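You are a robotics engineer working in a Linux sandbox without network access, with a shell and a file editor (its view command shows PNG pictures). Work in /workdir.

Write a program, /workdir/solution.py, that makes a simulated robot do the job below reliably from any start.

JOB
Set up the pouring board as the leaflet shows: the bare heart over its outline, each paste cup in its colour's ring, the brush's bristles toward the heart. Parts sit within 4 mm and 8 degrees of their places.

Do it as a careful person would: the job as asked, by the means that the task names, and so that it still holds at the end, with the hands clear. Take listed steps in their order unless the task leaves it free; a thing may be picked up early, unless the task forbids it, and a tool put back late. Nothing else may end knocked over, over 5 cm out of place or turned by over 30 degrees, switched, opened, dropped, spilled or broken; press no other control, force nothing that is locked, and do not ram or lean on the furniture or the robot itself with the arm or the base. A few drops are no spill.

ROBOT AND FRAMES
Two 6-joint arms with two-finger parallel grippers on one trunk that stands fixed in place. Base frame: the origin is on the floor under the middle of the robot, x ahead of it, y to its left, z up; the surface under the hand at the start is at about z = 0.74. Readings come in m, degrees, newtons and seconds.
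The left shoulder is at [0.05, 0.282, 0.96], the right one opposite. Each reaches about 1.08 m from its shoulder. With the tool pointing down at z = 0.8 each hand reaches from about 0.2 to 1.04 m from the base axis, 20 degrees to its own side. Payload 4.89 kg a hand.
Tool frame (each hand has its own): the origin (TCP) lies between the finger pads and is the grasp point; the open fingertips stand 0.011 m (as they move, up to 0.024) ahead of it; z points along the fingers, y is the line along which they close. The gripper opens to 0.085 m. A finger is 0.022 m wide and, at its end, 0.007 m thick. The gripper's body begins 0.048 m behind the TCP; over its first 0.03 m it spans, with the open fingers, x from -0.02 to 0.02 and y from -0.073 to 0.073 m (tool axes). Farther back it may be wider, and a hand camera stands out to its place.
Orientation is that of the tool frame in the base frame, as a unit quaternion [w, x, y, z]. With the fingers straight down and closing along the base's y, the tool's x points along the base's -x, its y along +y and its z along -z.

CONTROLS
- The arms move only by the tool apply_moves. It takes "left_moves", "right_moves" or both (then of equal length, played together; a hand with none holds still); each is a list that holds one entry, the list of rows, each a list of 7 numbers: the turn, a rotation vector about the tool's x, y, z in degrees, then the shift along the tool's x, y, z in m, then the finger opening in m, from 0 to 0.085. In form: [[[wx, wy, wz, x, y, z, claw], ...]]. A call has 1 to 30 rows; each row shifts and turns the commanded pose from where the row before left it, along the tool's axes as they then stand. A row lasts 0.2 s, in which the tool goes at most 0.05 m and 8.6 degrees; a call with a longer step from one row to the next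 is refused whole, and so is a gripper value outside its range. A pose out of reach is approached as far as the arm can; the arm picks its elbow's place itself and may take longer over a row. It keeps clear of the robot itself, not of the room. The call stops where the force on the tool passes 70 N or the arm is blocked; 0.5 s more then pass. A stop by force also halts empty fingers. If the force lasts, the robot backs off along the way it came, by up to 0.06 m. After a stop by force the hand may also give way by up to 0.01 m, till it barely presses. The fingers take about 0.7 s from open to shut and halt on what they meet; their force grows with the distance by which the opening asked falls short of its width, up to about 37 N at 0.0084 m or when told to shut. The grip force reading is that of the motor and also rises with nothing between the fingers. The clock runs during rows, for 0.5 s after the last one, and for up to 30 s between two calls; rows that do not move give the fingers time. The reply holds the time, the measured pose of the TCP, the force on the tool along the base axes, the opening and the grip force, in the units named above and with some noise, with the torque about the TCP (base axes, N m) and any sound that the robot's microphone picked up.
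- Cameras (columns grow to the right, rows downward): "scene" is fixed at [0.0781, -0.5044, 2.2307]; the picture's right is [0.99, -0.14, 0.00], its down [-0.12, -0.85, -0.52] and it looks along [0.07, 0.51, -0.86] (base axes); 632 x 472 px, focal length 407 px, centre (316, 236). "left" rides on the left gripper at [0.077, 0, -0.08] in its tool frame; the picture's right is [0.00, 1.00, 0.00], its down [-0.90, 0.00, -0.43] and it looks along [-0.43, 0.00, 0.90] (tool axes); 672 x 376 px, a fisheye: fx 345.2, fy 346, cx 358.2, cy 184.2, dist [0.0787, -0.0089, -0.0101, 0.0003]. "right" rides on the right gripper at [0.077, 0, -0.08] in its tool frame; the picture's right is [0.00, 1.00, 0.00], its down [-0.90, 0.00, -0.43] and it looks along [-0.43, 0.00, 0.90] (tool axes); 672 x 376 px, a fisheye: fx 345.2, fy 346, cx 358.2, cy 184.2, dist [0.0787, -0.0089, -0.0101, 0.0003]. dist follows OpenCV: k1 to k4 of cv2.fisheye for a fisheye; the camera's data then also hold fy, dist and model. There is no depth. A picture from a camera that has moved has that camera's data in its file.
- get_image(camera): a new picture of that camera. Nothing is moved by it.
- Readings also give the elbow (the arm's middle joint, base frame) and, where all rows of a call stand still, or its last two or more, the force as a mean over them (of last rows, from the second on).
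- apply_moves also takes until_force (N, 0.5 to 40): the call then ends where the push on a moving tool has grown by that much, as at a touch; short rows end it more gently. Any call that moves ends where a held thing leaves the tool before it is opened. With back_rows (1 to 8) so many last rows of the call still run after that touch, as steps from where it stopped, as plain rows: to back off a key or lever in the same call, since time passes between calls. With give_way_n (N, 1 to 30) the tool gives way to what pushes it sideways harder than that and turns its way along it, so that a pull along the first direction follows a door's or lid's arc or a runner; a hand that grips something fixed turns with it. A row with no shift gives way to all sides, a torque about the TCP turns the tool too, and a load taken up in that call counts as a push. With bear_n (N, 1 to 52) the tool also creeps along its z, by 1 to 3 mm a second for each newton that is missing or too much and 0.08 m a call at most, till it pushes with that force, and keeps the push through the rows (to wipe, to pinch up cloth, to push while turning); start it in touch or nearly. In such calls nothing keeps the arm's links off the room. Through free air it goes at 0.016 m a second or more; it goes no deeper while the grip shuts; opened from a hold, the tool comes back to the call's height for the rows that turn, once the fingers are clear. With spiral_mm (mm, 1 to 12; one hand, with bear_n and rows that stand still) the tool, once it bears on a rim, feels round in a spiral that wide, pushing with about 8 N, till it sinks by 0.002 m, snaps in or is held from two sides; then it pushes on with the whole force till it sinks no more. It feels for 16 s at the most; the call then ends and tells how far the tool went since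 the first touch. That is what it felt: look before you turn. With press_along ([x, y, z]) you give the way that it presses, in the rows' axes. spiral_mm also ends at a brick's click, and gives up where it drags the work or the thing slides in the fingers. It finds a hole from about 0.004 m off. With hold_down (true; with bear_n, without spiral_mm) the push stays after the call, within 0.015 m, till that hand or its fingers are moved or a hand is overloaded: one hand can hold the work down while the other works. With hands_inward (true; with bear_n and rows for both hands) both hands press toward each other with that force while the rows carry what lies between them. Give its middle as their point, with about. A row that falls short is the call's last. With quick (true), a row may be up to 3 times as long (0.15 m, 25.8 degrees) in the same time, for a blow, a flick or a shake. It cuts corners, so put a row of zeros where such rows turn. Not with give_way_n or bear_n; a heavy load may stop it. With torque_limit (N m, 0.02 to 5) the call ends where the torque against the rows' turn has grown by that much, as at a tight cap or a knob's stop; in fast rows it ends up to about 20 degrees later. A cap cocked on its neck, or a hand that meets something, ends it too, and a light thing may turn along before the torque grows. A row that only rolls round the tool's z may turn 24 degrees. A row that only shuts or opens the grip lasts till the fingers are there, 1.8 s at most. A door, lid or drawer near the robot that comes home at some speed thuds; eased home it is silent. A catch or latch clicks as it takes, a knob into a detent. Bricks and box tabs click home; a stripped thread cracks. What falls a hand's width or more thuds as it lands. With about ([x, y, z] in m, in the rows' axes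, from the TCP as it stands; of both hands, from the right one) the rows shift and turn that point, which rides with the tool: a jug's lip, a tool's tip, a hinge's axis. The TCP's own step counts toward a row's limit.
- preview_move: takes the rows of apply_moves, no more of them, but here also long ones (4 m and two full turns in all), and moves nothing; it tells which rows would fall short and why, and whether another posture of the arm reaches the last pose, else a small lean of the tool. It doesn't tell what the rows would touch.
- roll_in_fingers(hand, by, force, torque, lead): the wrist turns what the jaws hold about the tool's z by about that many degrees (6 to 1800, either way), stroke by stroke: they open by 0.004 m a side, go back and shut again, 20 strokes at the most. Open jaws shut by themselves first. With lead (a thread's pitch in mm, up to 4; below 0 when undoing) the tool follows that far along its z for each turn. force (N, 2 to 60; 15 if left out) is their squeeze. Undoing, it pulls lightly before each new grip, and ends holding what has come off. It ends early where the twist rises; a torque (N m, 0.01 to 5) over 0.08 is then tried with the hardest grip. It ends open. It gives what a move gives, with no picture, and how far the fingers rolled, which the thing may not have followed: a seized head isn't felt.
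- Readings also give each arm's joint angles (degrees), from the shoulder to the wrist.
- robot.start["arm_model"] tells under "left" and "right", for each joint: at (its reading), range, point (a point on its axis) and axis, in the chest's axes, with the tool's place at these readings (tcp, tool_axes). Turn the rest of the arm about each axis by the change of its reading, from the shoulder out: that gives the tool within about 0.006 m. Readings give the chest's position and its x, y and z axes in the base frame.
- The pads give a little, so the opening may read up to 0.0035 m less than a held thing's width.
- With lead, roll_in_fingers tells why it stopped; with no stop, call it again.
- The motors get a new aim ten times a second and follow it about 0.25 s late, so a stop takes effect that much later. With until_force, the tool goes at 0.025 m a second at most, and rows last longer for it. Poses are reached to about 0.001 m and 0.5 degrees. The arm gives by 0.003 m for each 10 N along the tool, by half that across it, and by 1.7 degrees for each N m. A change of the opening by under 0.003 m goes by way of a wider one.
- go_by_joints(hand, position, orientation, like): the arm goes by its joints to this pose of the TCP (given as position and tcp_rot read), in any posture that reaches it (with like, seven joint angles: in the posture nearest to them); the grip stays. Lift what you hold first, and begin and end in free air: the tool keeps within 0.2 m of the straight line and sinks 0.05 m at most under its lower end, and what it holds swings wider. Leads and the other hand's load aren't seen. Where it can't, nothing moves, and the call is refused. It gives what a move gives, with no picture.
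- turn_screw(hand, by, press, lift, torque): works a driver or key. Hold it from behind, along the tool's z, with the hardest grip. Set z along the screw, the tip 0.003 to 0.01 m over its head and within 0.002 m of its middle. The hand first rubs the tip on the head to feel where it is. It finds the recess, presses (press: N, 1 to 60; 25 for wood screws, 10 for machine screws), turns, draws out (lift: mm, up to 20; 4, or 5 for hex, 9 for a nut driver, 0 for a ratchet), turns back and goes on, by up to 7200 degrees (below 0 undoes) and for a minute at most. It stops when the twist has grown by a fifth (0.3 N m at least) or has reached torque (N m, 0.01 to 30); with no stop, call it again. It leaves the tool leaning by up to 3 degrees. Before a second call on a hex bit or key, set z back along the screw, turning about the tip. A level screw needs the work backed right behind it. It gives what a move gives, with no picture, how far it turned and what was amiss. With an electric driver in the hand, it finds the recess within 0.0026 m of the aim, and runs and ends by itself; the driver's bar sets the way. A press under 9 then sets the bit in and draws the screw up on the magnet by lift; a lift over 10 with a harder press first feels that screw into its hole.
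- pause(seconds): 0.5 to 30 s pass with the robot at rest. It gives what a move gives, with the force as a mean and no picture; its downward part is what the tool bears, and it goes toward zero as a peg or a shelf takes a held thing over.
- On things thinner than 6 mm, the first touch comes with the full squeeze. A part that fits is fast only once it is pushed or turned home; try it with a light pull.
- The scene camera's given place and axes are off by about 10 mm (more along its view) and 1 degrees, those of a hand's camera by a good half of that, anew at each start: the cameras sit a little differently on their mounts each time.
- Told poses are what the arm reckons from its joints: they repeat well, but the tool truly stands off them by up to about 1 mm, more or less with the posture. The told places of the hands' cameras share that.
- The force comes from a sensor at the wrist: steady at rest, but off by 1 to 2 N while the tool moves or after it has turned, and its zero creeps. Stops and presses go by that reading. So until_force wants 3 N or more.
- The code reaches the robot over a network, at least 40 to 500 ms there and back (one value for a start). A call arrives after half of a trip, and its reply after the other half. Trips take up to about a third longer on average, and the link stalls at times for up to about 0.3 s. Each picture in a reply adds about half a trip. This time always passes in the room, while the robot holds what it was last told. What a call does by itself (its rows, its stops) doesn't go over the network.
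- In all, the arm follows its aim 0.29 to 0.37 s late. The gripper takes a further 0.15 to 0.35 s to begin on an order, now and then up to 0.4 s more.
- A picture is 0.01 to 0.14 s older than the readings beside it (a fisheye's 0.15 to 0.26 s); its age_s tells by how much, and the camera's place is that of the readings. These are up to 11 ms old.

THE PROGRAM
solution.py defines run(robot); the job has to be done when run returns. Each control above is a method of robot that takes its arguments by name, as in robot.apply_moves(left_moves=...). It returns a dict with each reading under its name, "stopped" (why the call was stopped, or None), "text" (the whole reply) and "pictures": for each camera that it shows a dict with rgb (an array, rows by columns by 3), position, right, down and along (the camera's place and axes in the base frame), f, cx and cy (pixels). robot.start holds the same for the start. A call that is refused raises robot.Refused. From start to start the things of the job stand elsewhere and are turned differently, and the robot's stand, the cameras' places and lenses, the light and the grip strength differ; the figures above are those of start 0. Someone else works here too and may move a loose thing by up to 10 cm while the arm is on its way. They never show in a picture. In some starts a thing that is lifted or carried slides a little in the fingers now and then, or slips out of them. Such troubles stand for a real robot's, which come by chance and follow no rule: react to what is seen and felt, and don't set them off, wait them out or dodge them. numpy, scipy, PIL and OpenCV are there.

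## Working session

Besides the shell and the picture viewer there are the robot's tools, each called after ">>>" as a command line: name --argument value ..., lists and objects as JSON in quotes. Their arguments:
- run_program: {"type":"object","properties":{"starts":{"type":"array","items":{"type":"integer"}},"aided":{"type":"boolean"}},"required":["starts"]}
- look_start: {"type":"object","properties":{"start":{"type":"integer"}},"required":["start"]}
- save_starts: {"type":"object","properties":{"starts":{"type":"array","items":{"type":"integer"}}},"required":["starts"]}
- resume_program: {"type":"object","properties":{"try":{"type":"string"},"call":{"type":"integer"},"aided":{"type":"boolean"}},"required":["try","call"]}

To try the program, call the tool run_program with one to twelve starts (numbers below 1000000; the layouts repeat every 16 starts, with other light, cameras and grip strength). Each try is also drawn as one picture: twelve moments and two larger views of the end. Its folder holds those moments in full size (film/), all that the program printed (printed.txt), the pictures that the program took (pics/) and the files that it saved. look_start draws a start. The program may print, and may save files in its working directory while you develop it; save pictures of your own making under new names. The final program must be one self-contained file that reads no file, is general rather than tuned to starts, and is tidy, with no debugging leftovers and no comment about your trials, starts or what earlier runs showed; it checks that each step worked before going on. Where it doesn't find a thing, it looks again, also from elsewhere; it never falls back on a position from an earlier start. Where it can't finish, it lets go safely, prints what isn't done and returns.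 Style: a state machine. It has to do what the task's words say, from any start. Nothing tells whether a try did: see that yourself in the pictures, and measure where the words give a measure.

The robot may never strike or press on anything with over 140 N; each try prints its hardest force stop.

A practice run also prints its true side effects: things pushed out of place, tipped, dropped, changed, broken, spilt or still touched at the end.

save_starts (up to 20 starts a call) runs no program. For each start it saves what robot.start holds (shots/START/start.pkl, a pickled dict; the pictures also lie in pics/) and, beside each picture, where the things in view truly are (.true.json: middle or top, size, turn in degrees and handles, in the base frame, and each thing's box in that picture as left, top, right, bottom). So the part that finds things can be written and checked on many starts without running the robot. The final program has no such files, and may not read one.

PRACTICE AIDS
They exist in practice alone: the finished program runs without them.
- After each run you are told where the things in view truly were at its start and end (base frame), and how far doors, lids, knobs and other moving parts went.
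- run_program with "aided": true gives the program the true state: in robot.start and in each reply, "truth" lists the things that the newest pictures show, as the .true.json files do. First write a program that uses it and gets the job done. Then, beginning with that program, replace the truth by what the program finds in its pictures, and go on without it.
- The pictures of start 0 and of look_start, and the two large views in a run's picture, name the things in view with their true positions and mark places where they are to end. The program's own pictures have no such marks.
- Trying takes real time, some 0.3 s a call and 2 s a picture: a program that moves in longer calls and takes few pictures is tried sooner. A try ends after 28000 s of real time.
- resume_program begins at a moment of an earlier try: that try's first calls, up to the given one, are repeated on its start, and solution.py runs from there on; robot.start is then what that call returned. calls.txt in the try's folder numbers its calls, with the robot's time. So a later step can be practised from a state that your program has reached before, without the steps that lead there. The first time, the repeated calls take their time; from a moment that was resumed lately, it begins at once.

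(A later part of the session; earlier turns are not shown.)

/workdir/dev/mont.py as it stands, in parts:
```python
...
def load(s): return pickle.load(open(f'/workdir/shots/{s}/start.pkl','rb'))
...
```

View /workdir/v/z.png

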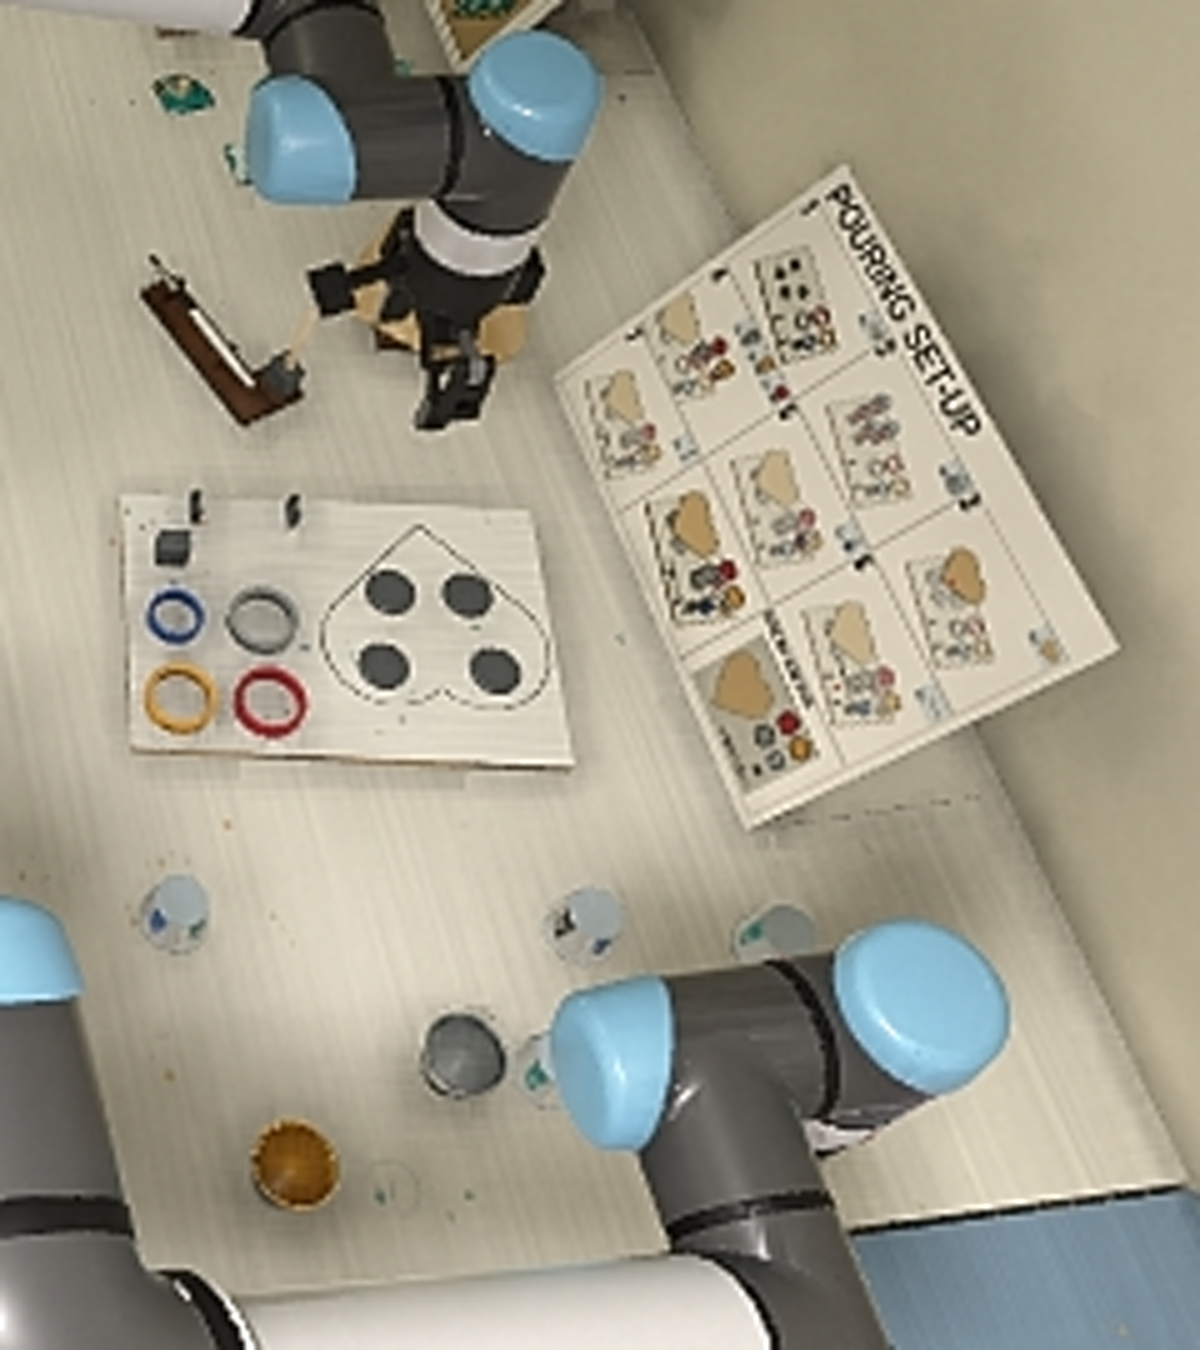

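View /workdir/v/hand0.png

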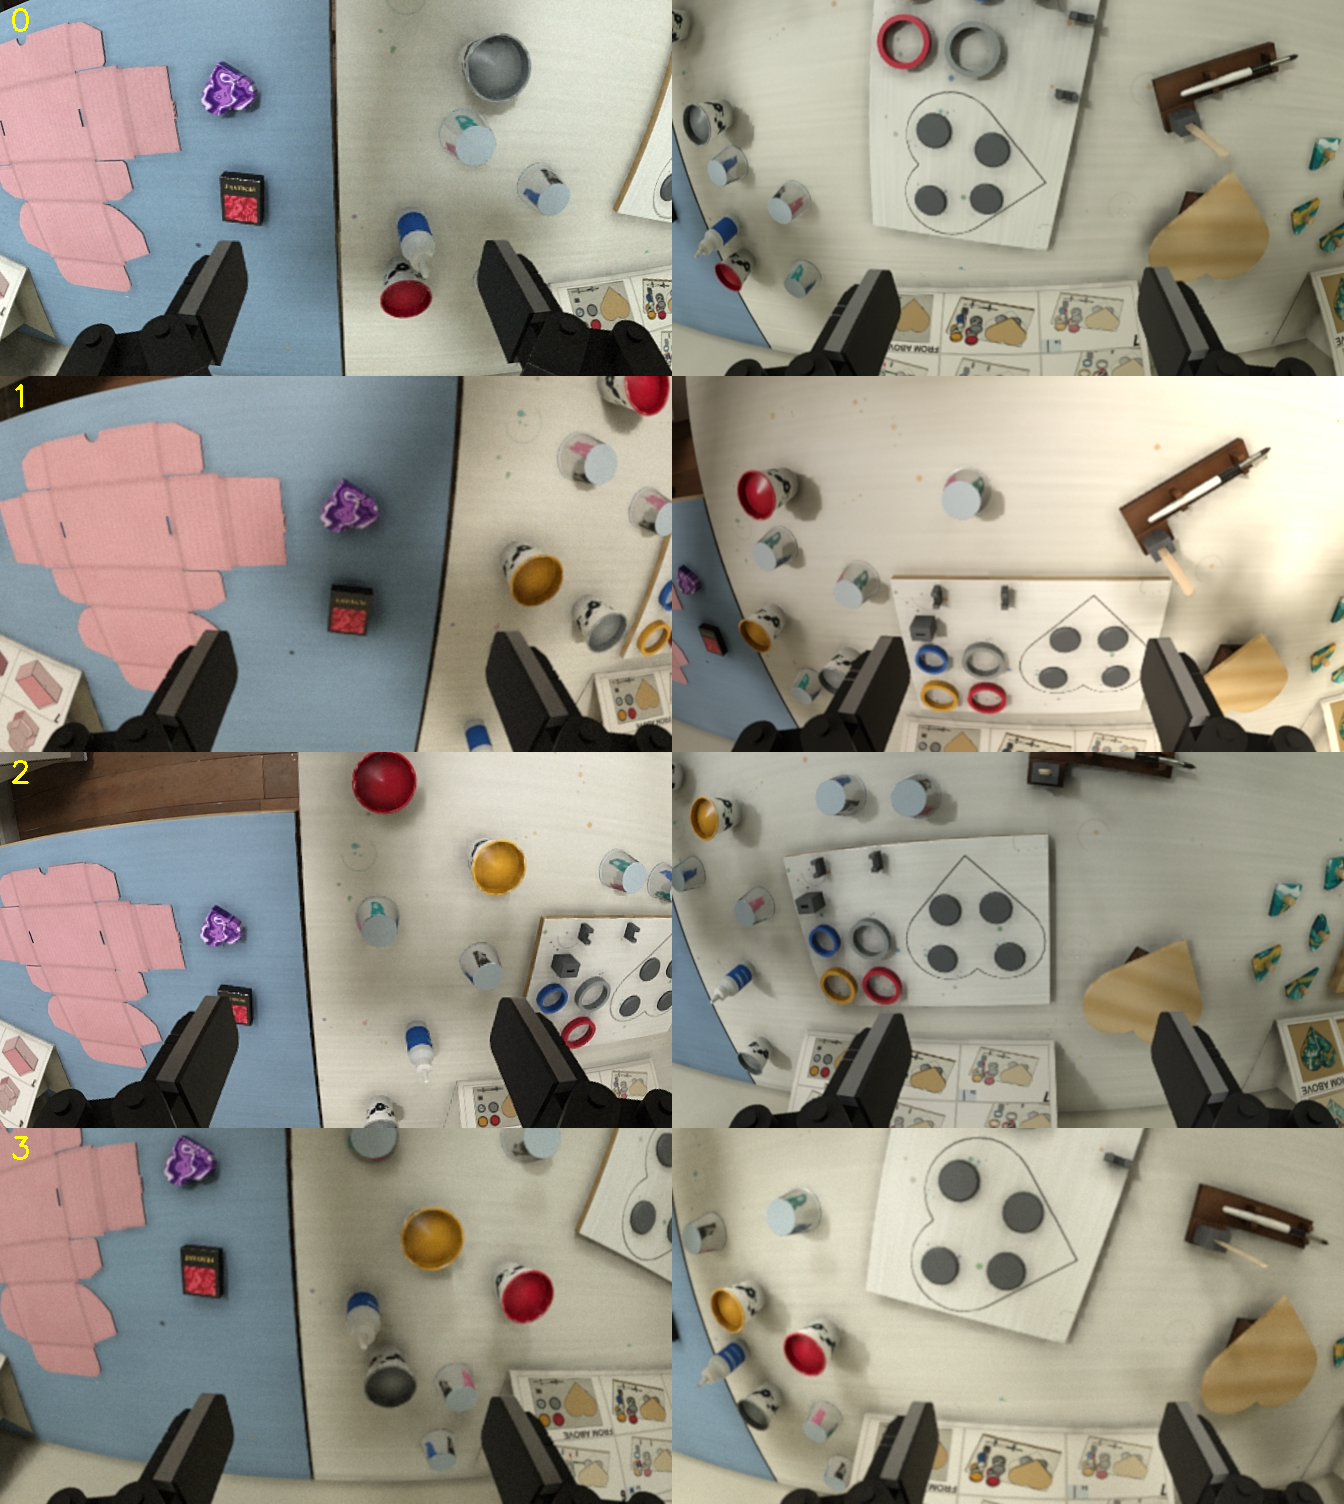

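View /workdir/v/scene0.png

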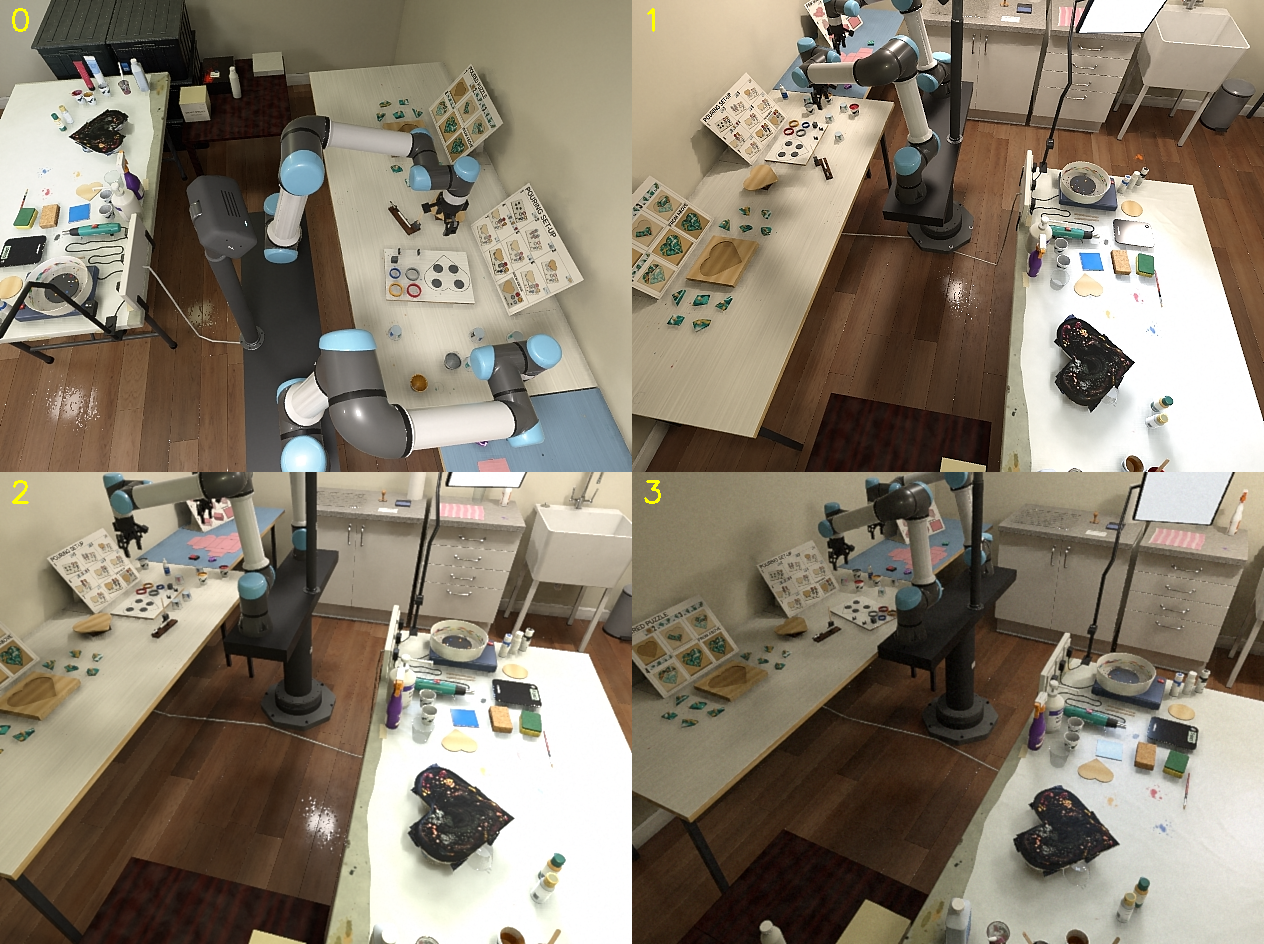

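View /workdir/v/scene3.png

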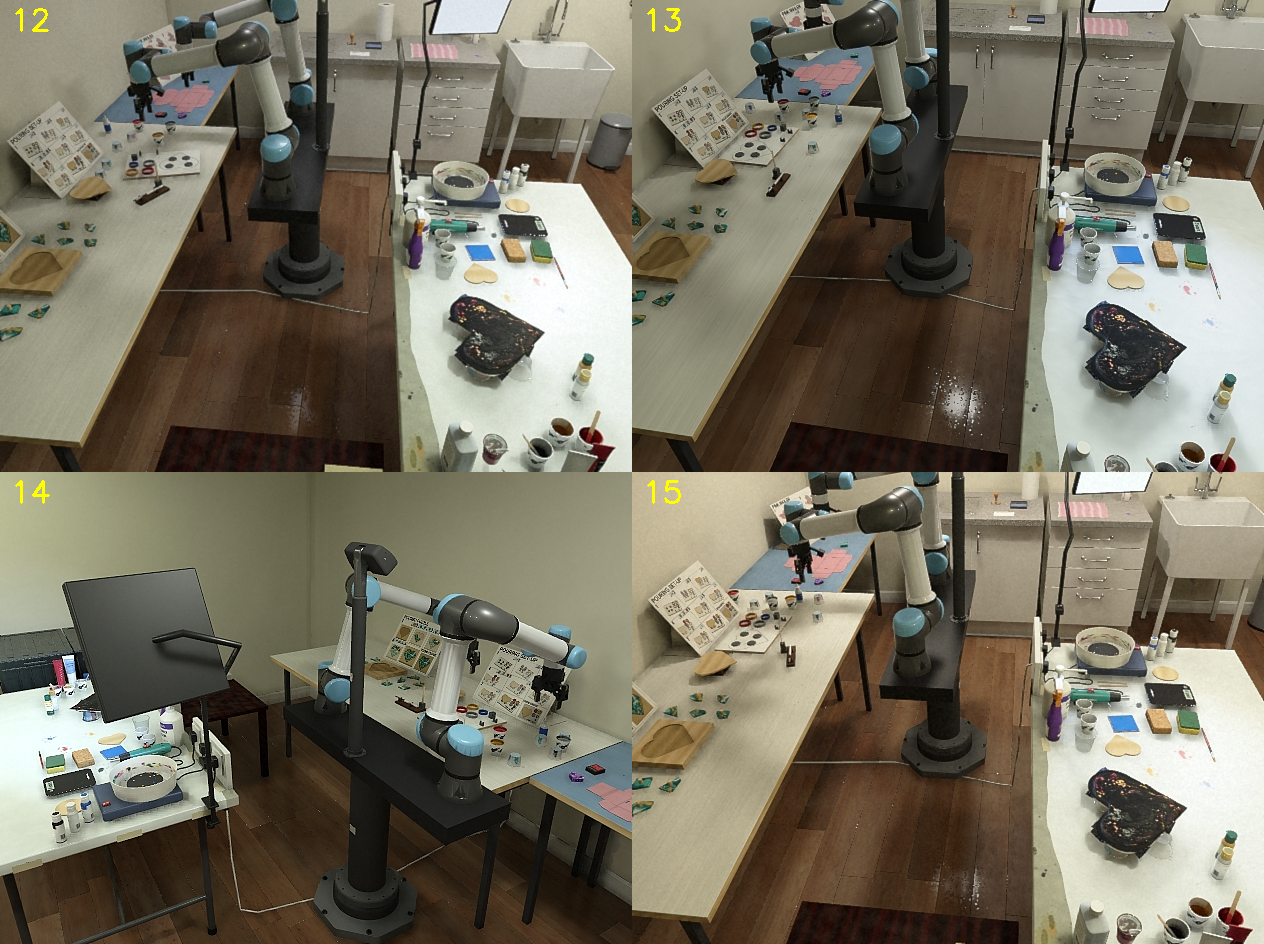

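>>> look_start --start 7

```text
time_s: 0.0
left_position: [0.625, 0.2305, 1.0299]
left_tcp_rot: [0.0, -0.001, 1.0, 0.0]
left_wrist_force: [0.0, 0.0, 0.0]
left_moment: [0.0, 0.0, 0.0]
left_finger_gap: 0.0851
left_finger_force: 0.1
left_joint angles: [5.5, 13.9, 0.0, 91.0, 104.8, 90.0, 5.6]
left_elbow: [0.1609, 0.4029, 1.3729]
right_position: [0.5113, -0.2316, 1.0398]
right_tcp_rot: [0.0, 0.002, 1.0, -0.001]
right_wrist_force: [0.0, 0.0, 0.0]
right_moment: [0.0, 0.0, 0.0]
right_finger_gap: 0.0851
right_finger_force: 0.0
right_joint angles: [6.8, -1.0, 0.0, 106.3, 105.2, 90.1, 7.0]
right_elbow: [0.0511, -0.414, 1.385]
chest position: [-0.0, 0.0001, 0.96]
chest axes: [[1.0, -0.0002, 0.0], [0.0002, 1.0, 0.0], [0.0, 0.0, 1.0]]
pictures: runs/002_start7/pics/000_scene.png, runs/002_start7/pics/000_right.png, runs/002_start7/pics/000_left.png
```

View /workdir/runs/002_start7/pics/000_left.png

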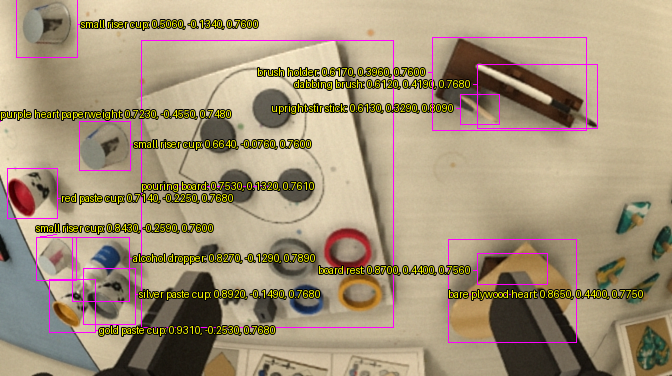

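```bash
cd /workdir; ls -R runs | head -30; python3 - <<'E'
import pickle
for s in range(16):
    d=pickle.load(open(f'shots/{s}/start.pkl','rb'))
    p=d['pictures']
    print(s,d['left_position'],d['right_position'],d['left_tcp_rot'],d['chest position'],[(c,p[c]['rgb'].shape,p[c]['f'],p[c]['cx'],p[c]['cy'],p[c].get('model')) for c in p], p['left']['position']-d['left_position'],p['left']['along'],p['left']['dist'])
E
```

```text
runs:
002_start7

runs/002_start7:
pics

runs/002_start7/pics:
000_left.json
000_left.png
000_right.json
000_right.png
000_scene.json
000_scene.png
0 [0.6201, 0.2473, 1.0399] [0.6496, -0.2787, 0.9845] [0.0, 0.0, 1.0, 0.0] [-0.0001, 0.0001, 0.96] [('scene', (472, 632, 3), 407.0, 316.0, 236.0, None), ('right', (376, 672, 3), 345.2, 358.2, 184.2, 'fisheye'), ('left', (376, 672, 3), 345.2, 358.2, 184.2, 'fisheye')] [-0.0773  0.0004  0.0799] [ 4.306e-01  3.000e-04 -9.025e-01] [ 0.0787 -0.0089 -0.0101  0.0003]
1 [0.5497, 0.1078, 1.0209] [0.6551, -0.4426, 0.9913] [0.0, 0.0, 1.0, 0.0] [0.0001, 0.0, 0.9599] [('scene', (472, 632, 3), 372.9, 316.0, 236.0, None), ('right', (376, 672, 3), 345.2, 358.2, 184.2, 'fisheye'), ('left', (376, 672, 3), 345.2, 358.2, 184.2, 'fisheye')] [-0.0773 -0.0003  0.08  ] [ 4.318e-01  5.000e-04 -9.020e-01] [ 0.0787 -0.0089 -0.0101  0.0003]
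2 [0.6173, 0.3585, 1.0651] [0.5293, -0.1847, 1.0408] [-0.001, 0.002, 1.0, 0.001] [-0.0001, 0.0, 0.9599] [('scene', (472, 632, 3), 414.3, 316.0, 236.0, None), ('right', (376, 672, 3), 345.2, 358.2, 184.2, 'fisheye'), ('left', (376, 672, 3), 345.2, 358.2, 184.2, 'fisheye')] [-0.0776  0.0003  0.0801] [ 4.299e-01 -3.000e-04 -9.029e-01] [ 0.0787 -0.0089 -0.0101  0.0003]
3 [0.5504, 0.2454, 1.0049] [0.6071, -0.1844, 1.0183] [0.0, 0.0, 1.0, 0.0] [-0.0002, -0.0, 0.9601] [('scene', (472, 632, 3), 482.3, 316.0, 236.0, None), ('right', (376, 672, 3), 345.2, 358.2, 184.2, 'fisheye'), ('left', (376, 672, 3), 345.2, 358.2, 184.2, 'fisheye')] [-0.0763 -0.0002  0.0801] [ 4.306e-01 -9.000e-04 -9.026e-01] [ 0.0787 -0.0089 -0.0101  0.0003]
4 [0.5375, 0.1592, 1.0823] [0.5957, -0.4165, 0.9948] [0.0, 0.0, 1.0, 0.0] [0.0, 0.0001, 0.96] [('scene', (472, 632, 3), 479.6, 316.0, 236.0, None), ('right', (376, 672, 3), 345.2, 358.2, 184.2, 'fisheye'), ('left', (376, 672, 3), 345.2, 358.2, 184.2, 'fisheye')] [-0.0777  0.0002  0.0802] [ 0.4307 -0.0011 -0.9025] [ 0.0787 -0.0089 -0.0101  0.0003]
5 [0.6421, 0.3455, 1.0198] [0.5768, -0.2708, 1.0317] [-0.001, 0.0, 1.0, 0.0] [-0.0001, 0.0, 0.96] [('scene', (472, 632, 3), 418.2, 316.0, 236.0, None), ('right', (376, 672, 3), 345.2, 358.2, 184.2, 'fisheye'), ('left', (376, 672, 3), 345.2, 358.2, 184.2, 'fisheye')] [-0.0763  0.0001  0.0805] [ 4.306e-01  2.000e-04 -9.025e-01] [ 0.0787 -0.0089 -0.0101  0.0003]
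6 [0.6256, 0.2647, 1.0247] [0.6612, -0.3975, 1.0342] [0.0, 0.0, 1.0, 0.0] [0.0001, -0.0001, 0.9601] [('scene', (472, 632, 3), 504.5, 316.0, 236.0, None), ('right', (376, 672, 3), 345.2, 358.2, 184.2, 'fisheye'), ('left', (376, 672, 3), 345.2, 358.2, 184.2, 'fisheye')] [-0.0778 -0.0002  0.0802] [ 4.302e-01 -8.000e-04 -9.027e-01] [ 0.0787 -0.0089 -0.0101  0.0003]
7 [0.625, 0.2305, 1.0299] [0.5113, -0.2316, 1.0398] [0.0, -0.001, 1.0, 0.0] [-0.0, 0.0001, 0.96] [('scene', (472, 632, 3), 579.2, 316.0, 236.0, None), ('right', (376, 672, 3), 345.2, 358.2, 184.2, 'fisheye'), ('left', (376, 672, 3), 345.2, 358.2, 184.2, 'fisheye')] [-0.0761  0.      0.08  ] [ 4.311e-01  6.000e-04 -9.023e-01] [ 0.0787 -0.0089 -0.0101  0.0003]
8 [0.5914, 0.2441, 0.9952] [0.529, -0.1853, 1.0129] [0.0, 0.0, 1.0, 0.0] [-0.0, -0.0001, 0.96] [('scene', (472, 632, 3), 375.5, 316.0, 236.0, None), ('right', (376, 672, 3), 345.2, 358.2, 184.2, 'fisheye'), ('left', (376, 672, 3), 345.2, 358.2, 184.2, 'fisheye')] [-0.0776  0.      0.0802] [ 0.432  -0.0013 -0.9019] [ 0.0787 -0.0089 -0.0101  0.0003]
9 [0.5582, 0.2484, 1.0228] [0.5218, -0.2046, 1.0065] [0.0, 0.0, 1.0, 0.0] [-0.0001, -0.0001, 0.96] [('scene', (472, 632, 3), 490.0, 316.0, 236.0, None), ('right', (376, 672, 3), 345.2, 358.2, 184.2, 'fisheye'), ('left', (376, 672, 3), 345.2, 358.2, 184.2, 'fisheye')] [-0.0774 -0.0004  0.0798] [ 0.4306 -0.0015 -0.9025] [ 0.0787 -0.0089 -0.0101  0.0003]
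10 [0.6282, 0.1183, 1.0146] [0.602, -0.3345, 1.0872] [0.0, 0.0, 1.0, 0.0] [0.0, -0.0001, 0.9601] [('scene', (472, 632, 3), 473.9, 316.0, 236.0, None), ('right', (376, 672, 3), 345.2, 358.2, 184.2, 'fisheye'), ('left', (376, 672, 3), 345.2, 358.2, 184.2, 'fisheye')] [-0.0773  0.      0.0802] [ 4.301e-01  2.000e-04 -9.028e-01] [ 0.0787 -0.0089 -0.0101  0.0003]
11 [0.5733, 0.2511, 1.0775] [0.5925, -0.2864, 1.0869] [0.0, 0.0, 1.0, 0.0] [0.0002, -0.0, 0.96] [('scene', (472, 632, 3), 539.5, 316.0, 236.0, None), ('right', (376, 672, 3), 345.2, 358.2, 184.2, 'fisheye'), ('left', (376, 672, 3), 345.2, 358.2, 184.2, 'fisheye')] [-7.75e-02 -1.00e-04  8.02e-02] [ 4.319e-01  5.000e-04 -9.020e-01] [ 0.0787 -0.0089 -0.0101  0.0003]
12 [0.6413, 0.2406, 1.0364] [0.5822, -0.1974, 1.0222] [0.0, 0.0, 1.0, 0.0] [0.0, -0.0, 0.9601] [('scene', (472, 632, 3), 518.3, 316.0, 236.0, None), ('right', (376, 672, 3), 345.2, 358.2, 184.2, 'fisheye'), ('left', (376, 672, 3), 345.2, 358.2, 184.2, 'fisheye')] [-0.0776  0.0002  0.0797] [ 4.310e-01 -5.000e-04 -9.023e-01] [ 0.0787 -0.0089 -0.0101  0.0003]
13 [0.5669, 0.2025, 1.0383] [0.5865, -0.3601, 1.0322] [0.001, 0.0, 1.0, 0.0] [0.0, 0.0001, 0.96] [('scene', (472, 632, 3), 551.3, 316.0, 236.0, None), ('right', (376, 672, 3), 345.2, 358.2, 184.2, 'fisheye'), ('left', (376, 672, 3), 345.2, 358.2, 184.2, 'fisheye')] [-0.0776 -0.0003  0.0797] [ 4.297e-01 -1.000e-04 -9.029e-01] [ 0.0787 -0.0089 -0.0101  0.0003]
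14 [0.5527, 0.0905, 1.0083] [0.5746, -0.3316, 0.9903] [0.0, 0.001, 1.0, 0.0] [-0.0, 0.0, 0.96] [('scene', (472, 632, 3), 536.5, 316.0, 236.0, None), ('right', (376, 672, 3), 345.2, 358.2, 184.2, 'fisheye'), ('left', (376, 672, 3), 345.2, 358.2, 184.2, 'fisheye')] [-0.0764  0.0004  0.08  ] [ 4.305e-01  8.000e-04 -9.026e-01] [ 0.0787 -0.0089 -0.0101  0.0003]
15 [0.5461, 0.1278, 1.043] [0.5752, -0.2662, 1.0774] [0.001, 0.0, 1.0, -0.001] [-0.0002, -0.0, 0.9601] [('scene', (472, 632, 3), 542.2, 316.0, 236.0, None), ('right', (376, 672, 3), 345.2, 358.2, 184.2, 'fisheye'), ('left', (376, 672, 3), 345.2, 358.2, 184.2, 'fisheye')] [-0.0764  0.0002  0.08  ] [ 0.4322  0.0011 -0.9018] [ 0.0787 -0.0089 -0.0101  0.0003]
```

```bash
cd /workdir; cat > solution.py <<'E'
import numpy as np, pickle, time, os, sys
from scipy.spatial.transform import Rotation as Rot
DOWN=np.diag([-1.,1,-1])
def q2R(q): return Rot.from_quat([q[1],q[2],q[3],q[0]]).as_matrix()
def rv(v): return Rot.from_rotvec(np.radians(v)).as_matrix()
class H:
    def __init__(s,robot,n):
        s.r=robot;s.n=n;s.last=robot.start;s.gap=0.085
    def pose(s): return np.array(s.last[s.n+'_position']),q2R(s.last[s.n+'_tcp_rot'])
    def go(s,p,R,**k):
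        p0,R0=s.pose();p=np.array(p)
        w=Rot.from_matrix(R0.T@R).as_rotvec()
        n=max(1,int(np.ceil(max(np.linalg.norm(p-p0)/0.045,np.degrees(np.linalg.norm(w))/8))))
        rows=[];Rc=R0
        for i in range(n):
            rows.append([*np.degrees(w/n),*(Rc.T@(p-p0)/n),s.gap]);Rc=Rc@Rot.from_rotvec(w/n).as_matrix()
        rows=[[float(x) for x in r] for r in rows]
        t=time.time()
        s.last=s.r.apply_moves(**{s.n+'_moves':[rows]},**k)
        p1,R1=s.pose()
        print('go',n,p,p1-p,np.degrees(Rot.from_matrix(R1.T@R).as_rotvec()),s.last['stopped'],list(s.last.get('pictures',{})),s.last['time_s'],time.time()-t)
def run(robot):
    np.set_printoptions(precision=4,suppress=True)
    print(os.getcwd(),sys.path,os.cpu_count(),[m for m in dir(robot) if m[0]!='_'])
    L=H(robot,'left');out=[]
    def shot():
        t=time.time()
        r=robot.get_image(camera='left');out.append((dict(L.last),r));print(r.keys(),time.time()-t)
    R=rv([0,-28.5,0])@DOWN
    c=np.array([0.882,0.217,0.873]);n=np.array([-0.81,0,0.59]);up=np.array([0.59,0,0.81])
    L.go([0.65,0.22,1.02],R)
    print(L.last['text'])
    for d,u,v in [(0.28,0,0),(0.17,0.12,0.09),(0.17,-0.1,0.09),(0.17,-0.12,0.0),(0.17,0,0),(0.17,0.12,0.0),(0.17,0.12,-0.08),(0.17,0,-0.08),(0.17,-0.12,-0.08)]:
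        cam=c+d*n+up*v+np.array([0,u,0])
        L.go(cam-R@np.array([0.077,0,-0.08]),R);shot()
    print(out[-1][1]['text'])
    print(robot.preview_move(left_moves=[[[0,0,0,0,0,0.5,0.085]]]))
    pickle.dump(out,open('shots.pkl','wb'))
E
```

```text
(no output)
```

>>> run_program --starts '[3]' --aided true

```text
start 3: the program ran to its end; ended at 20 s after 20 calls; force stops 0; side effects: none; picture: runs/003_start3/film.png
truly, at the start (base frame, m): pouring board middle [0.46, 0.214, 0.761], turned 164.0 degrees; small riser cup middle [0.512, -0.172, 0.76], turned 77.0 degrees; small riser cup middle [0.5, -0.017, 0.76], turned -79.0 degrees; small riser cup middle [0.903, -0.066, 0.76], turned 113.0 degrees; small riser cup middle [0.791, -0.059, 0.76], turned -142.0 degrees; bare plywood heart middle [0.664, 0.535, 0.775], turned -87.0 degrees; red paste cup middle [0.652, -0.016, 0.768], turned -108.0 degrees; gold paste cup middle [0.599, -0.119, 0.768], turned -167.0 degrees; silver paste cup middle [0.759, -0.148, 0.768], turned -69.0 degrees; alcohol dropper middle [0.683, -0.178, 0.789], turned -167.0 degrees; dabbing brush middle [0.506, 0.509, 0.768], turned -98.0 degrees; upright stir stick middle [0.525, 0.421, 0.809], turned -98.0 degrees; pendant box middle [0.645, -0.355, 0.748], turned -97.0 degrees; purple heart paperweight middle [0.523, -0.355, 0.748], turned -80.0 degrees; brush holder middle [0.516, 0.487, 0.76], turned -98.0 degrees; pouring leaflet middle [0.882, 0.217, 0.873], turned -93.0 degrees
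truly, at the end (base frame, m): pouring board middle [0.46, 0.214, 0.761], turned 164.0 degrees; small riser cup middle [0.512, -0.172, 0.76], turned 77.0 degrees; small riser cup middle [0.5, -0.017, 0.76], turned -79.0 degrees; small riser cup middle [0.903, -0.066, 0.76], turned 113.0 degrees; small riser cup middle [0.791, -0.059, 0.76], turned -142.0 degrees; bare plywood heart middle [0.664, 0.535, 0.775], turned -87.0 degrees; red paste cup middle [0.652, -0.016, 0.768], turned -108.0 degrees; gold paste cup middle [0.599, -0.119, 0.768], turned -167.0 degrees; silver paste cup middle [0.759, -0.148, 0.768], turned -69.0 degrees; alcohol dropper middle [0.683, -0.178, 0.789], turned -167.0 degrees; dabbing brush middle [0.506, 0.509, 0.768], turned -98.0 degrees; pouring leaflet middle [0.882, 0.217, 0.873], turned -93.0 degrees; pendant box middle [0.645, -0.355, 0.748], turned -97.0 degrees; purple heart paperweight middle [0.523, -0.355, 0.748], turned -80.0 degrees; pink mailer left inner wall middle [0.545, -0.449, 0.741], turned to -0.0 degrees (shut 90.0, open 0.0); pink mailer left wall top middle [0.545, -0.48, 0.741], turned to -0.0 degrees (shut 90.0, open 0.0)
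truly, parts that move: pink mailer left inner wall turns from 90 (shut) to 0 (open) degrees: -0 at the start, -0 to -0 on the way, -0 at the end; pink mailer left wall top turns from 90 (shut) to 0 (open) degrees: -0 at the start, -0 to -0 on the way, -0 at the end
', 'truth': [{'name': 'pouring board', 'centre': [0.46, 0.214, 0.761], 'size': [0.34, 0.23, 0.042], 'yaw': 164.0, 'tilt': 0, 'foot_top_z': [0.74, 0.782]}, {'name': 'small riser cup', 'centre': [0.512, -0.172, 0.76], 'size': [0.052, 0.052, 0.04], 'yaw': 77.0, 'tilt': 0, 'foot_top_z': [0.74, 0.78]}, {'name': 'small riser cup', 'centre': [0.5, -0.017, 0.76], 'size': [0.052, 0.052, 0.04], 'yaw': -79.0, 'tilt': 0, 'foot_top_z': [0.74, 0.78]}, {'name': 'small riser cup', 'centre': [0.903, -0.066, 0.76], 'size': [0.052, 0.052, 0.04], 'yaw': 113.0, 'tilt': 0, 'foot_top_z': [0.74, 0.78]}, {'name': 'small riser cup', 'centre': [0.791, -0.059, 0.76], 'size': [0.052, 0.052, 0.04], 'yaw': -142.0, 'tilt': 0, 'foot_top_z': [0.74, 0.78]}, {'name': 'bare plywood heart', 'centre': [0.664, 0.535, 0.775], 'size': [0.179, 0.164, 0.007], 'yaw': -87.0, 'tilt': 0, 'foot_top_z': [0.772, 0.779]}, {'name': 'red paste cup', 'centre': [0.652, -0.016, 0.768], 'size': [0.055, 0.055, 0.057], 'yaw': -108.0, 'tilt': 0, 'foot_top_z': [0.74, 0.797]}, {'name': 'gold paste cup', 'centre': [0.599, -0.119, 0.768], 'size': [0.055, 0.055, 0.057], 'yaw': -167.0, 'tilt': 0, 'foot_top_z': [0.74, 0.797]}, {'name': 'silver paste cup', 'centre': [0.759, -0.148, 0.768], 'size': [0.055, 0.055, 0.057], 'yaw': -69.0, 'tilt': 0, 'foot_top_z': [0.74, 0.797]}, {'name': 'alcohol dropper', 'centre': [0.683, -0.178, 0.789], 'size': [0.033, 0.033, 0.098], 'yaw': -167.0, 'tilt': 0, 'foot_top_z': [0.74, 0.838]}, {'name': 'dabbing brush', 'centre': [0.506, 0.509, 0.768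], 'size': [0.16, 0.007, 0.008], 'yaw': -98.0, 'tilt': 18, 'foot_top_z': [0.763, 0.772]}, {'name': 'pouring leaflet', 'centre': [0.882, 0.217, 0.873], 'size': [0.42, 0.193, 0.265], 'yaw': -93.0, 'tilt': 0, 'foot_top_z': [0.74, 1.005]}, {'name': 'pendant box', 'centre': [0.645, -0.355, 0.748], 'size': [0.045, 0.055, 0.016], 'yaw': -97.0, 'tilt': 0, 'foot_top_z': [0.74, 0.756]}, {'name': 'purple heart paperweight', 'centre': [0.523, -0.355, 0.748], 'size': [0.055, 0.05, 0.016], 'yaw': -80.0, 'tilt': 0, 'foot_top_z': [0.74, 0.756]}, {'name': 'pink mailer left inner wall', 'centre': [0.545, -0.449, 0.741], 'handles': [[0.545, -0.428, 0.741]], 'moves': 'turns', 'axis': [1.0, 0.0, 0.0], 'pivot': [0.545, -0.477, 0.741], 'now': -0.0, 'shut_open': [90.0, 0.0]}, {'name': 'pink mailer left wall top', 'centre': [0.545, -0.48, 0.741], 'moves': 'turns', 'axis': [1.0, 0.0, 0.0], 'pivot': [0.545, -0.484, 0.741], 'now': -0.0, 'shut_open': [90.0, 0.0]}], 'pictures': {}}
```

```bash
cd /workdir; ls -la runs/003_start3 runs/003_start3/*/; cut -c1-900 runs/003_start3/printed.txt; cat runs/003_start3/calls.txt | cut -c1-200
```

```text
runs/003_start3:
total 7900
drwxr-xr-x 4 agent agent    4096 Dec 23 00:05 .
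drwxr-xr-x 4 agent agent    4096 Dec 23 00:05 ..
-rw-r--r-- 1 agent agent     405 Jan  1  1970 calls.txt
drwxr-xr-x 2 agent agent    4096 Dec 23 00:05 film
-rw-r--r-- 1 agent agent 1165666 Jan  1  1970 film.png
drwxr-xr-x 2 agent agent    4096 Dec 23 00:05 pics
-rw-r--r-- 1 agent agent    5908 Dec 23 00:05 printed.txt
-rw-r--r-- 1 agent agent 6888957 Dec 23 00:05 shots.pkl
-rw-r--r-- 1 agent agent    1986 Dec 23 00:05 solution.py

runs/003_start3/film/:
total 3284
drwxr-xr-x 2 agent agent   4096 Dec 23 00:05 .
drwxr-xr-x 4 agent agent   4096 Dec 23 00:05 ..
-rw-r--r-- 1 agent agent 299940 Jan  1  1970 00_0s.png
-rw-r--r-- 1 agent agent 299940 Jan  1  1970 01_0s.png
-rw-r--r-- 1 agent agent 266895 Jan  1  1970 02_5s.png
-rw-r--r-- 1 agent agent 266895 Jan  1  1970 03_5s.png
-rw-r--r-- 1 agent agent 266895 Jan  1  1970 04_5s.png
-rw-r--r-- 1 agent agent 265851 Jan  1  1970 05_11s.png
-rw-r--r-- 1 agent agent 265851 Jan  1  1970 06_11s.png
-rw-r--r-- 1 agent agent 265434 Jan  1  1970 07_17s.png
-rw-r--r-- 1 agent agent 265434 Jan  1  1970 08_17s.png
-rw-r--r-- 1 agent agent 265434 Jan  1  1970 09_17s.png
-rw-r--r-- 1 agent agent 300766 Jan  1  1970 10_20s.png
-rw-r--r-- 1 agent agent 300766 Jan  1  1970 11_20s.png

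runs/003_start3/pics/:
total 4460
drwxr-xr-x 2 agent agent   4096 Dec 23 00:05 .
drwxr-xr-x 4 agent agent   4096 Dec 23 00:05 ..
-rw-r--r-- 1 agent agent    272 Jan  1  1970 000_left.json
-rw-r--r-- 1 agent agent 357711 Jan  1  1970 000_left.png
-rw-r--r-- 1 agent agent    272 Jan  1  1970 000_right.json
-rw-r--r-- 1 agent agent 374456 Jan  1  1970 000_right.png
-rw-r--r-- 1 agent agent    198 Jan  1  1970 000_scene.json
-rw-r--r-- 1 agent agent 498479 Jan  1  1970 000_scene.png
-rw-r--r-- 1 agent agent    271 Jan  1  1970 003_left.json
-rw-r--r-- 1 agent agent 365604 Jan  1  1970 003_left.png
-rw-r--r-- 1 agent agent    270 Jan  1  1970 006_left.json
-rw-r--r-- 1 agent agent 358131 Jan  1  1970 006_left.png
-rw-r--r-- 1 agent agent    273 Jan  1  1970 008_left.json
-rw-r--r-- 1 agent agent 349396 Jan  1  1970 008_left.png
-rw-r--r-- 1 agent agent    272 Jan  1  1970 010_left.json
-rw-r--r-- 1 agent agent 360893 Jan  1  1970 010_left.png
-rw-r--r-- 1 agent agent    273 Jan  1  1970 013_left.json
-rw-r--r-- 1 agent agent 373538 Jan  1  1970 013_left.png
-rw-r--r-- 1 agent agent    273 Jan  1  1970 015_left.json
-rw-r--r-- 1 agent agent 365782 Jan  1  1970 015_left.png
-rw-r--r-- 1 agent agent    269 Jan  1  1970 017_left.json
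-rw-r--r-- 1 agent agent 355990 Jan  1  1970 017_left.png
-rw-r--r-- 1 agent agent    267 Jan  1  1970 020_left.json
-rw-r--r-- 1 agent agent 364637 Jan  1  1970 020_left.png
-rw-r--r-- 1 agent agent    272 Jan  1  1970 022_left.json
-rw-r--r-- 1 agent agent 354634 Jan  1  1970 022_left.png
go 4 [0.65 0.22 1.02] [-0.0002  0.0002  0.0001] [ 0.     -0.2608  0.    ] None [] 1.6 0.9520421028137207
time_s: 1.6
left_position: [0.6498, 0.2202, 1.0201]
left_tcp_rot: [0.244, 0.0, 0.97, 0.0]
left_wrist_force: [-1.6, 0.9, -1.9]
left_moment: [-0.11, -0.28, -0.07]
left_finger_gap: 0.0852
left_finger_force: 0.1
left_joint angles: [7.7, 9.3, 0.0, 110.3, 147.6, 93.7, 6.9]
left_elbow: [0.1269, 0.4039, 1.379]
right_position: [0.6071, -0.1844, 1.0184]
right_tcp_rot: [0.0, 0.0, 1.0, 0.0]
right_wrist_force: [0.5, 0.5, 0.1]
right_moment: [-0.07, 0.07, 0.01]
right_finger_gap: 0.0852
right_finger_force: 0.2
right_joint angles: [10.3, 14.2, 0.0, 92.3, 106.6, 90.0, 10.3]
right_elbow: [0.1621, -0.394, 1.3719]
left joints allow a turn about the tool's z of: [180.0, -160.0]
chest position: [-0.0003, -0.0, 0.9601]
chest axes: [[1.0, 0.0, 0.0001], [0.0, 1.0, 0.0], [-0.0001, 0.0, 1.0]]
go 3 [0.761  0.217  1.0046] [ 0.0006 -0.0002  0.0005] [ 0.0282 -0.2608  0.111 ] None [] 3.1 1.0056138038635254
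dict_keys(['stopped', 'text', 'taken', 'truth', 'pictures']) 1.5924928188323975
go 5 [0.9032 0.337  1.0126] [-0.      0.0006  0.0018] [-0.1938  0.3225  0.1674] None [] 5.3 0.906449556350708
dict_keys(['stopped', 'text', 'taken', 'truth', 'pictures']) 1.2157995700836182
go 5 [0.9032 0.117  1.0126] [-0.0005 -0.0008 -0.0013] [ 0.2221  0.2116 -0.0564] None [] 7.6 1.619307518005371
dict_keys(['stopped', 'text', 'taken', 'truth', 'pictures']) 1.1103527545928955
go 3 [0.8501 0.097  0.9397] [-0.      0.0004  0.0003] [ 0.111   0.2116 -0.0282] None [] 9.4 0.7770864963531494
dict_keys(['stopped', 'text', 'taken', 'truth', 'pictures']) 1.1682655811309814
go 3 [0.8501 0.217  0.9397] [-0.      0.     -0.0004] [-0.1111 -0.0105  0.0282] None [] 11.3 0.780670166015625
dict_keys(['stopped', 'text', 'taken', 'truth', 'pictures']) 1.267092227935791
go 3 [0.8501 0.337  0.9397] [0.001  0.0002 0.0002] [-0.1111 -0.1216  0.0282] None [] 13.1 0.9117369651794434
dict_keys(['stopped', 'text', 'taken', 'truth', 'pictures']) 1.1141555309295654
go 2 [0.8029 0.337  0.8749] [0.0004 0.     0.0003] [-0.1111  0.1006  0.0282] None [] 14.7 0.7962868213653564
dict_keys(['stopped', 'text', 'taken', 'truth', 'pictures']) 1.2655525207519531
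go 3 [0.8029 0.217  0.8749] [-0.0004  0.0003 -0.001 ] [ 0.1111 -0.1216 -0.0282] None [] 16.5 0.7750215530395508
dict_keys(['stopped', 'text', 'taken', 'truth', 'pictures']) 1.2277946472167969
go 3 [0.8029 0.097  0.8749] [-0.0005  0.0003 -0.0006] [ 0.     -0.1216  0.    ] None [] 19.2 1.1507306098937988
dict_keys(['stopped', 'text', 'taken', 'truth', 'pictures']) 1.1404783725738525
taken
{'stopped': None, 'text': 'left hand would fall short: row 1 (row 1: joint 3 at its end (1 is at the shoulder); short by 0.112 m and 0.0 degrees; no clear posture reaches the last pose from here)', 'left hand would fall short': 'row 1 (row 1: joint 3 at its end (1 is at the shoulder); short by 0.112 m and 0.0 degrees; no clear posture reaches the last pose from here)', 'truth': [{'name': 'pouring board', 'centre': [0.46, 0.214, 0.761], 'size': [0.34, 0.23, 0.042], 'yaw': 164.0, 'tilt': 0, 'foot_top_z': [0.74, 0.782]}, {'name': 'small riser cup', 'centre': [0.512, -0.172, 0.76], 'size': [0.052, 0.052, 0.04], 'yaw': 77.0, 'tilt': 0, 'foot_top_z': [0.74, 0.78]}, {'name': 'small riser cup', 'centre': [0.5, -0.017, 0.76], 'size': [0.052, 0.052, 0.04], 'yaw': -79.0, 'tilt': 0, 'foot_top_z': [0.74, 0.78]}, {'name': 'small riser cup', 'centre': [0.903, -0.066, 0.76], 'size': [0.052, 0.052, 0.04]
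1 1.6 s apply_moves
2 3.1 s apply_moves
3 3.3 s get_image
4 5.3 s apply_moves
5 5.5 s get_image
6 7.6 s apply_moves
7 7.9 s get_image
8 9.4 s apply_moves
9 9.7 s get_image
10 11.3 s apply_moves
11 11.5 s get_image
12 13.1 s apply_moves
13 13.3 s get_image
14 14.7 s apply_moves
15 14.9 s get_image
16 16.5 s apply_moves
17 16.8 s get_image
18 19.2 s apply_moves
19 19.5 s get_image
20 19.9 s preview_move
```

View /workdir/runs/003_start3/film.png

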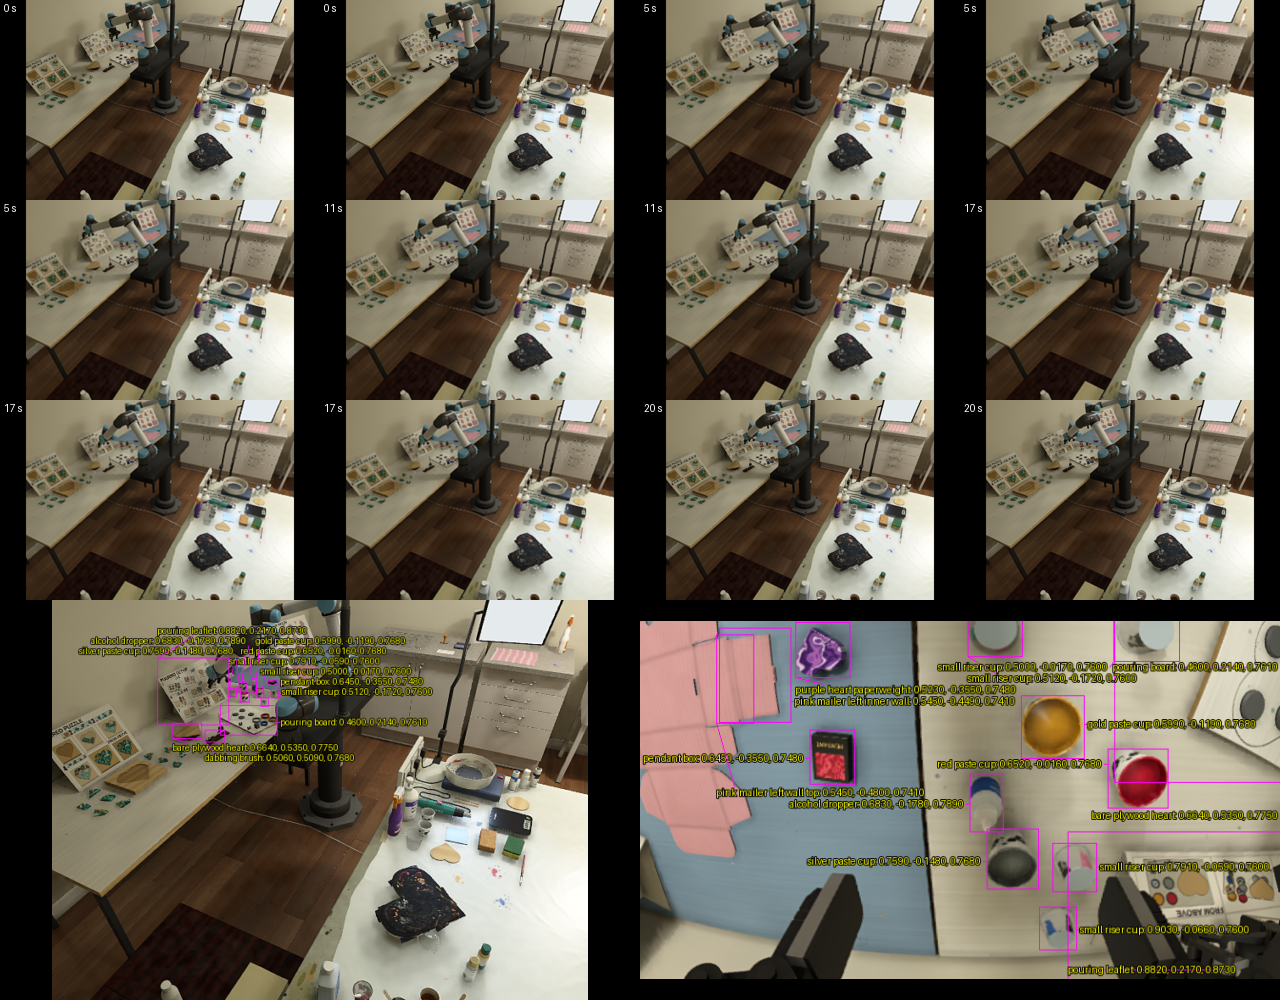

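```bash
cd /workdir; python3 - <<'E'
import pickle,cv2,numpy as np
o=pickle.load(open('runs/003_start3/shots.pkl','rb'))
ims=[r['pictures']['left']['rgb'][::-1,::-1,::-1] for _,r in o]
f=lambda i:cv2.resize(ims[i],None,fx=2,fy=2,interpolation=cv2.INTER_CUBIC)
cv2.imwrite('v/a.png',np.vstack([f(1),f(2)]))
cv2.imwrite('v/b.png',np.vstack([f(5),f(3)]))
cv2.imwrite('v/c.png',np.vstack([f(7),f(8)]))
E
```

```text
(no output)
```

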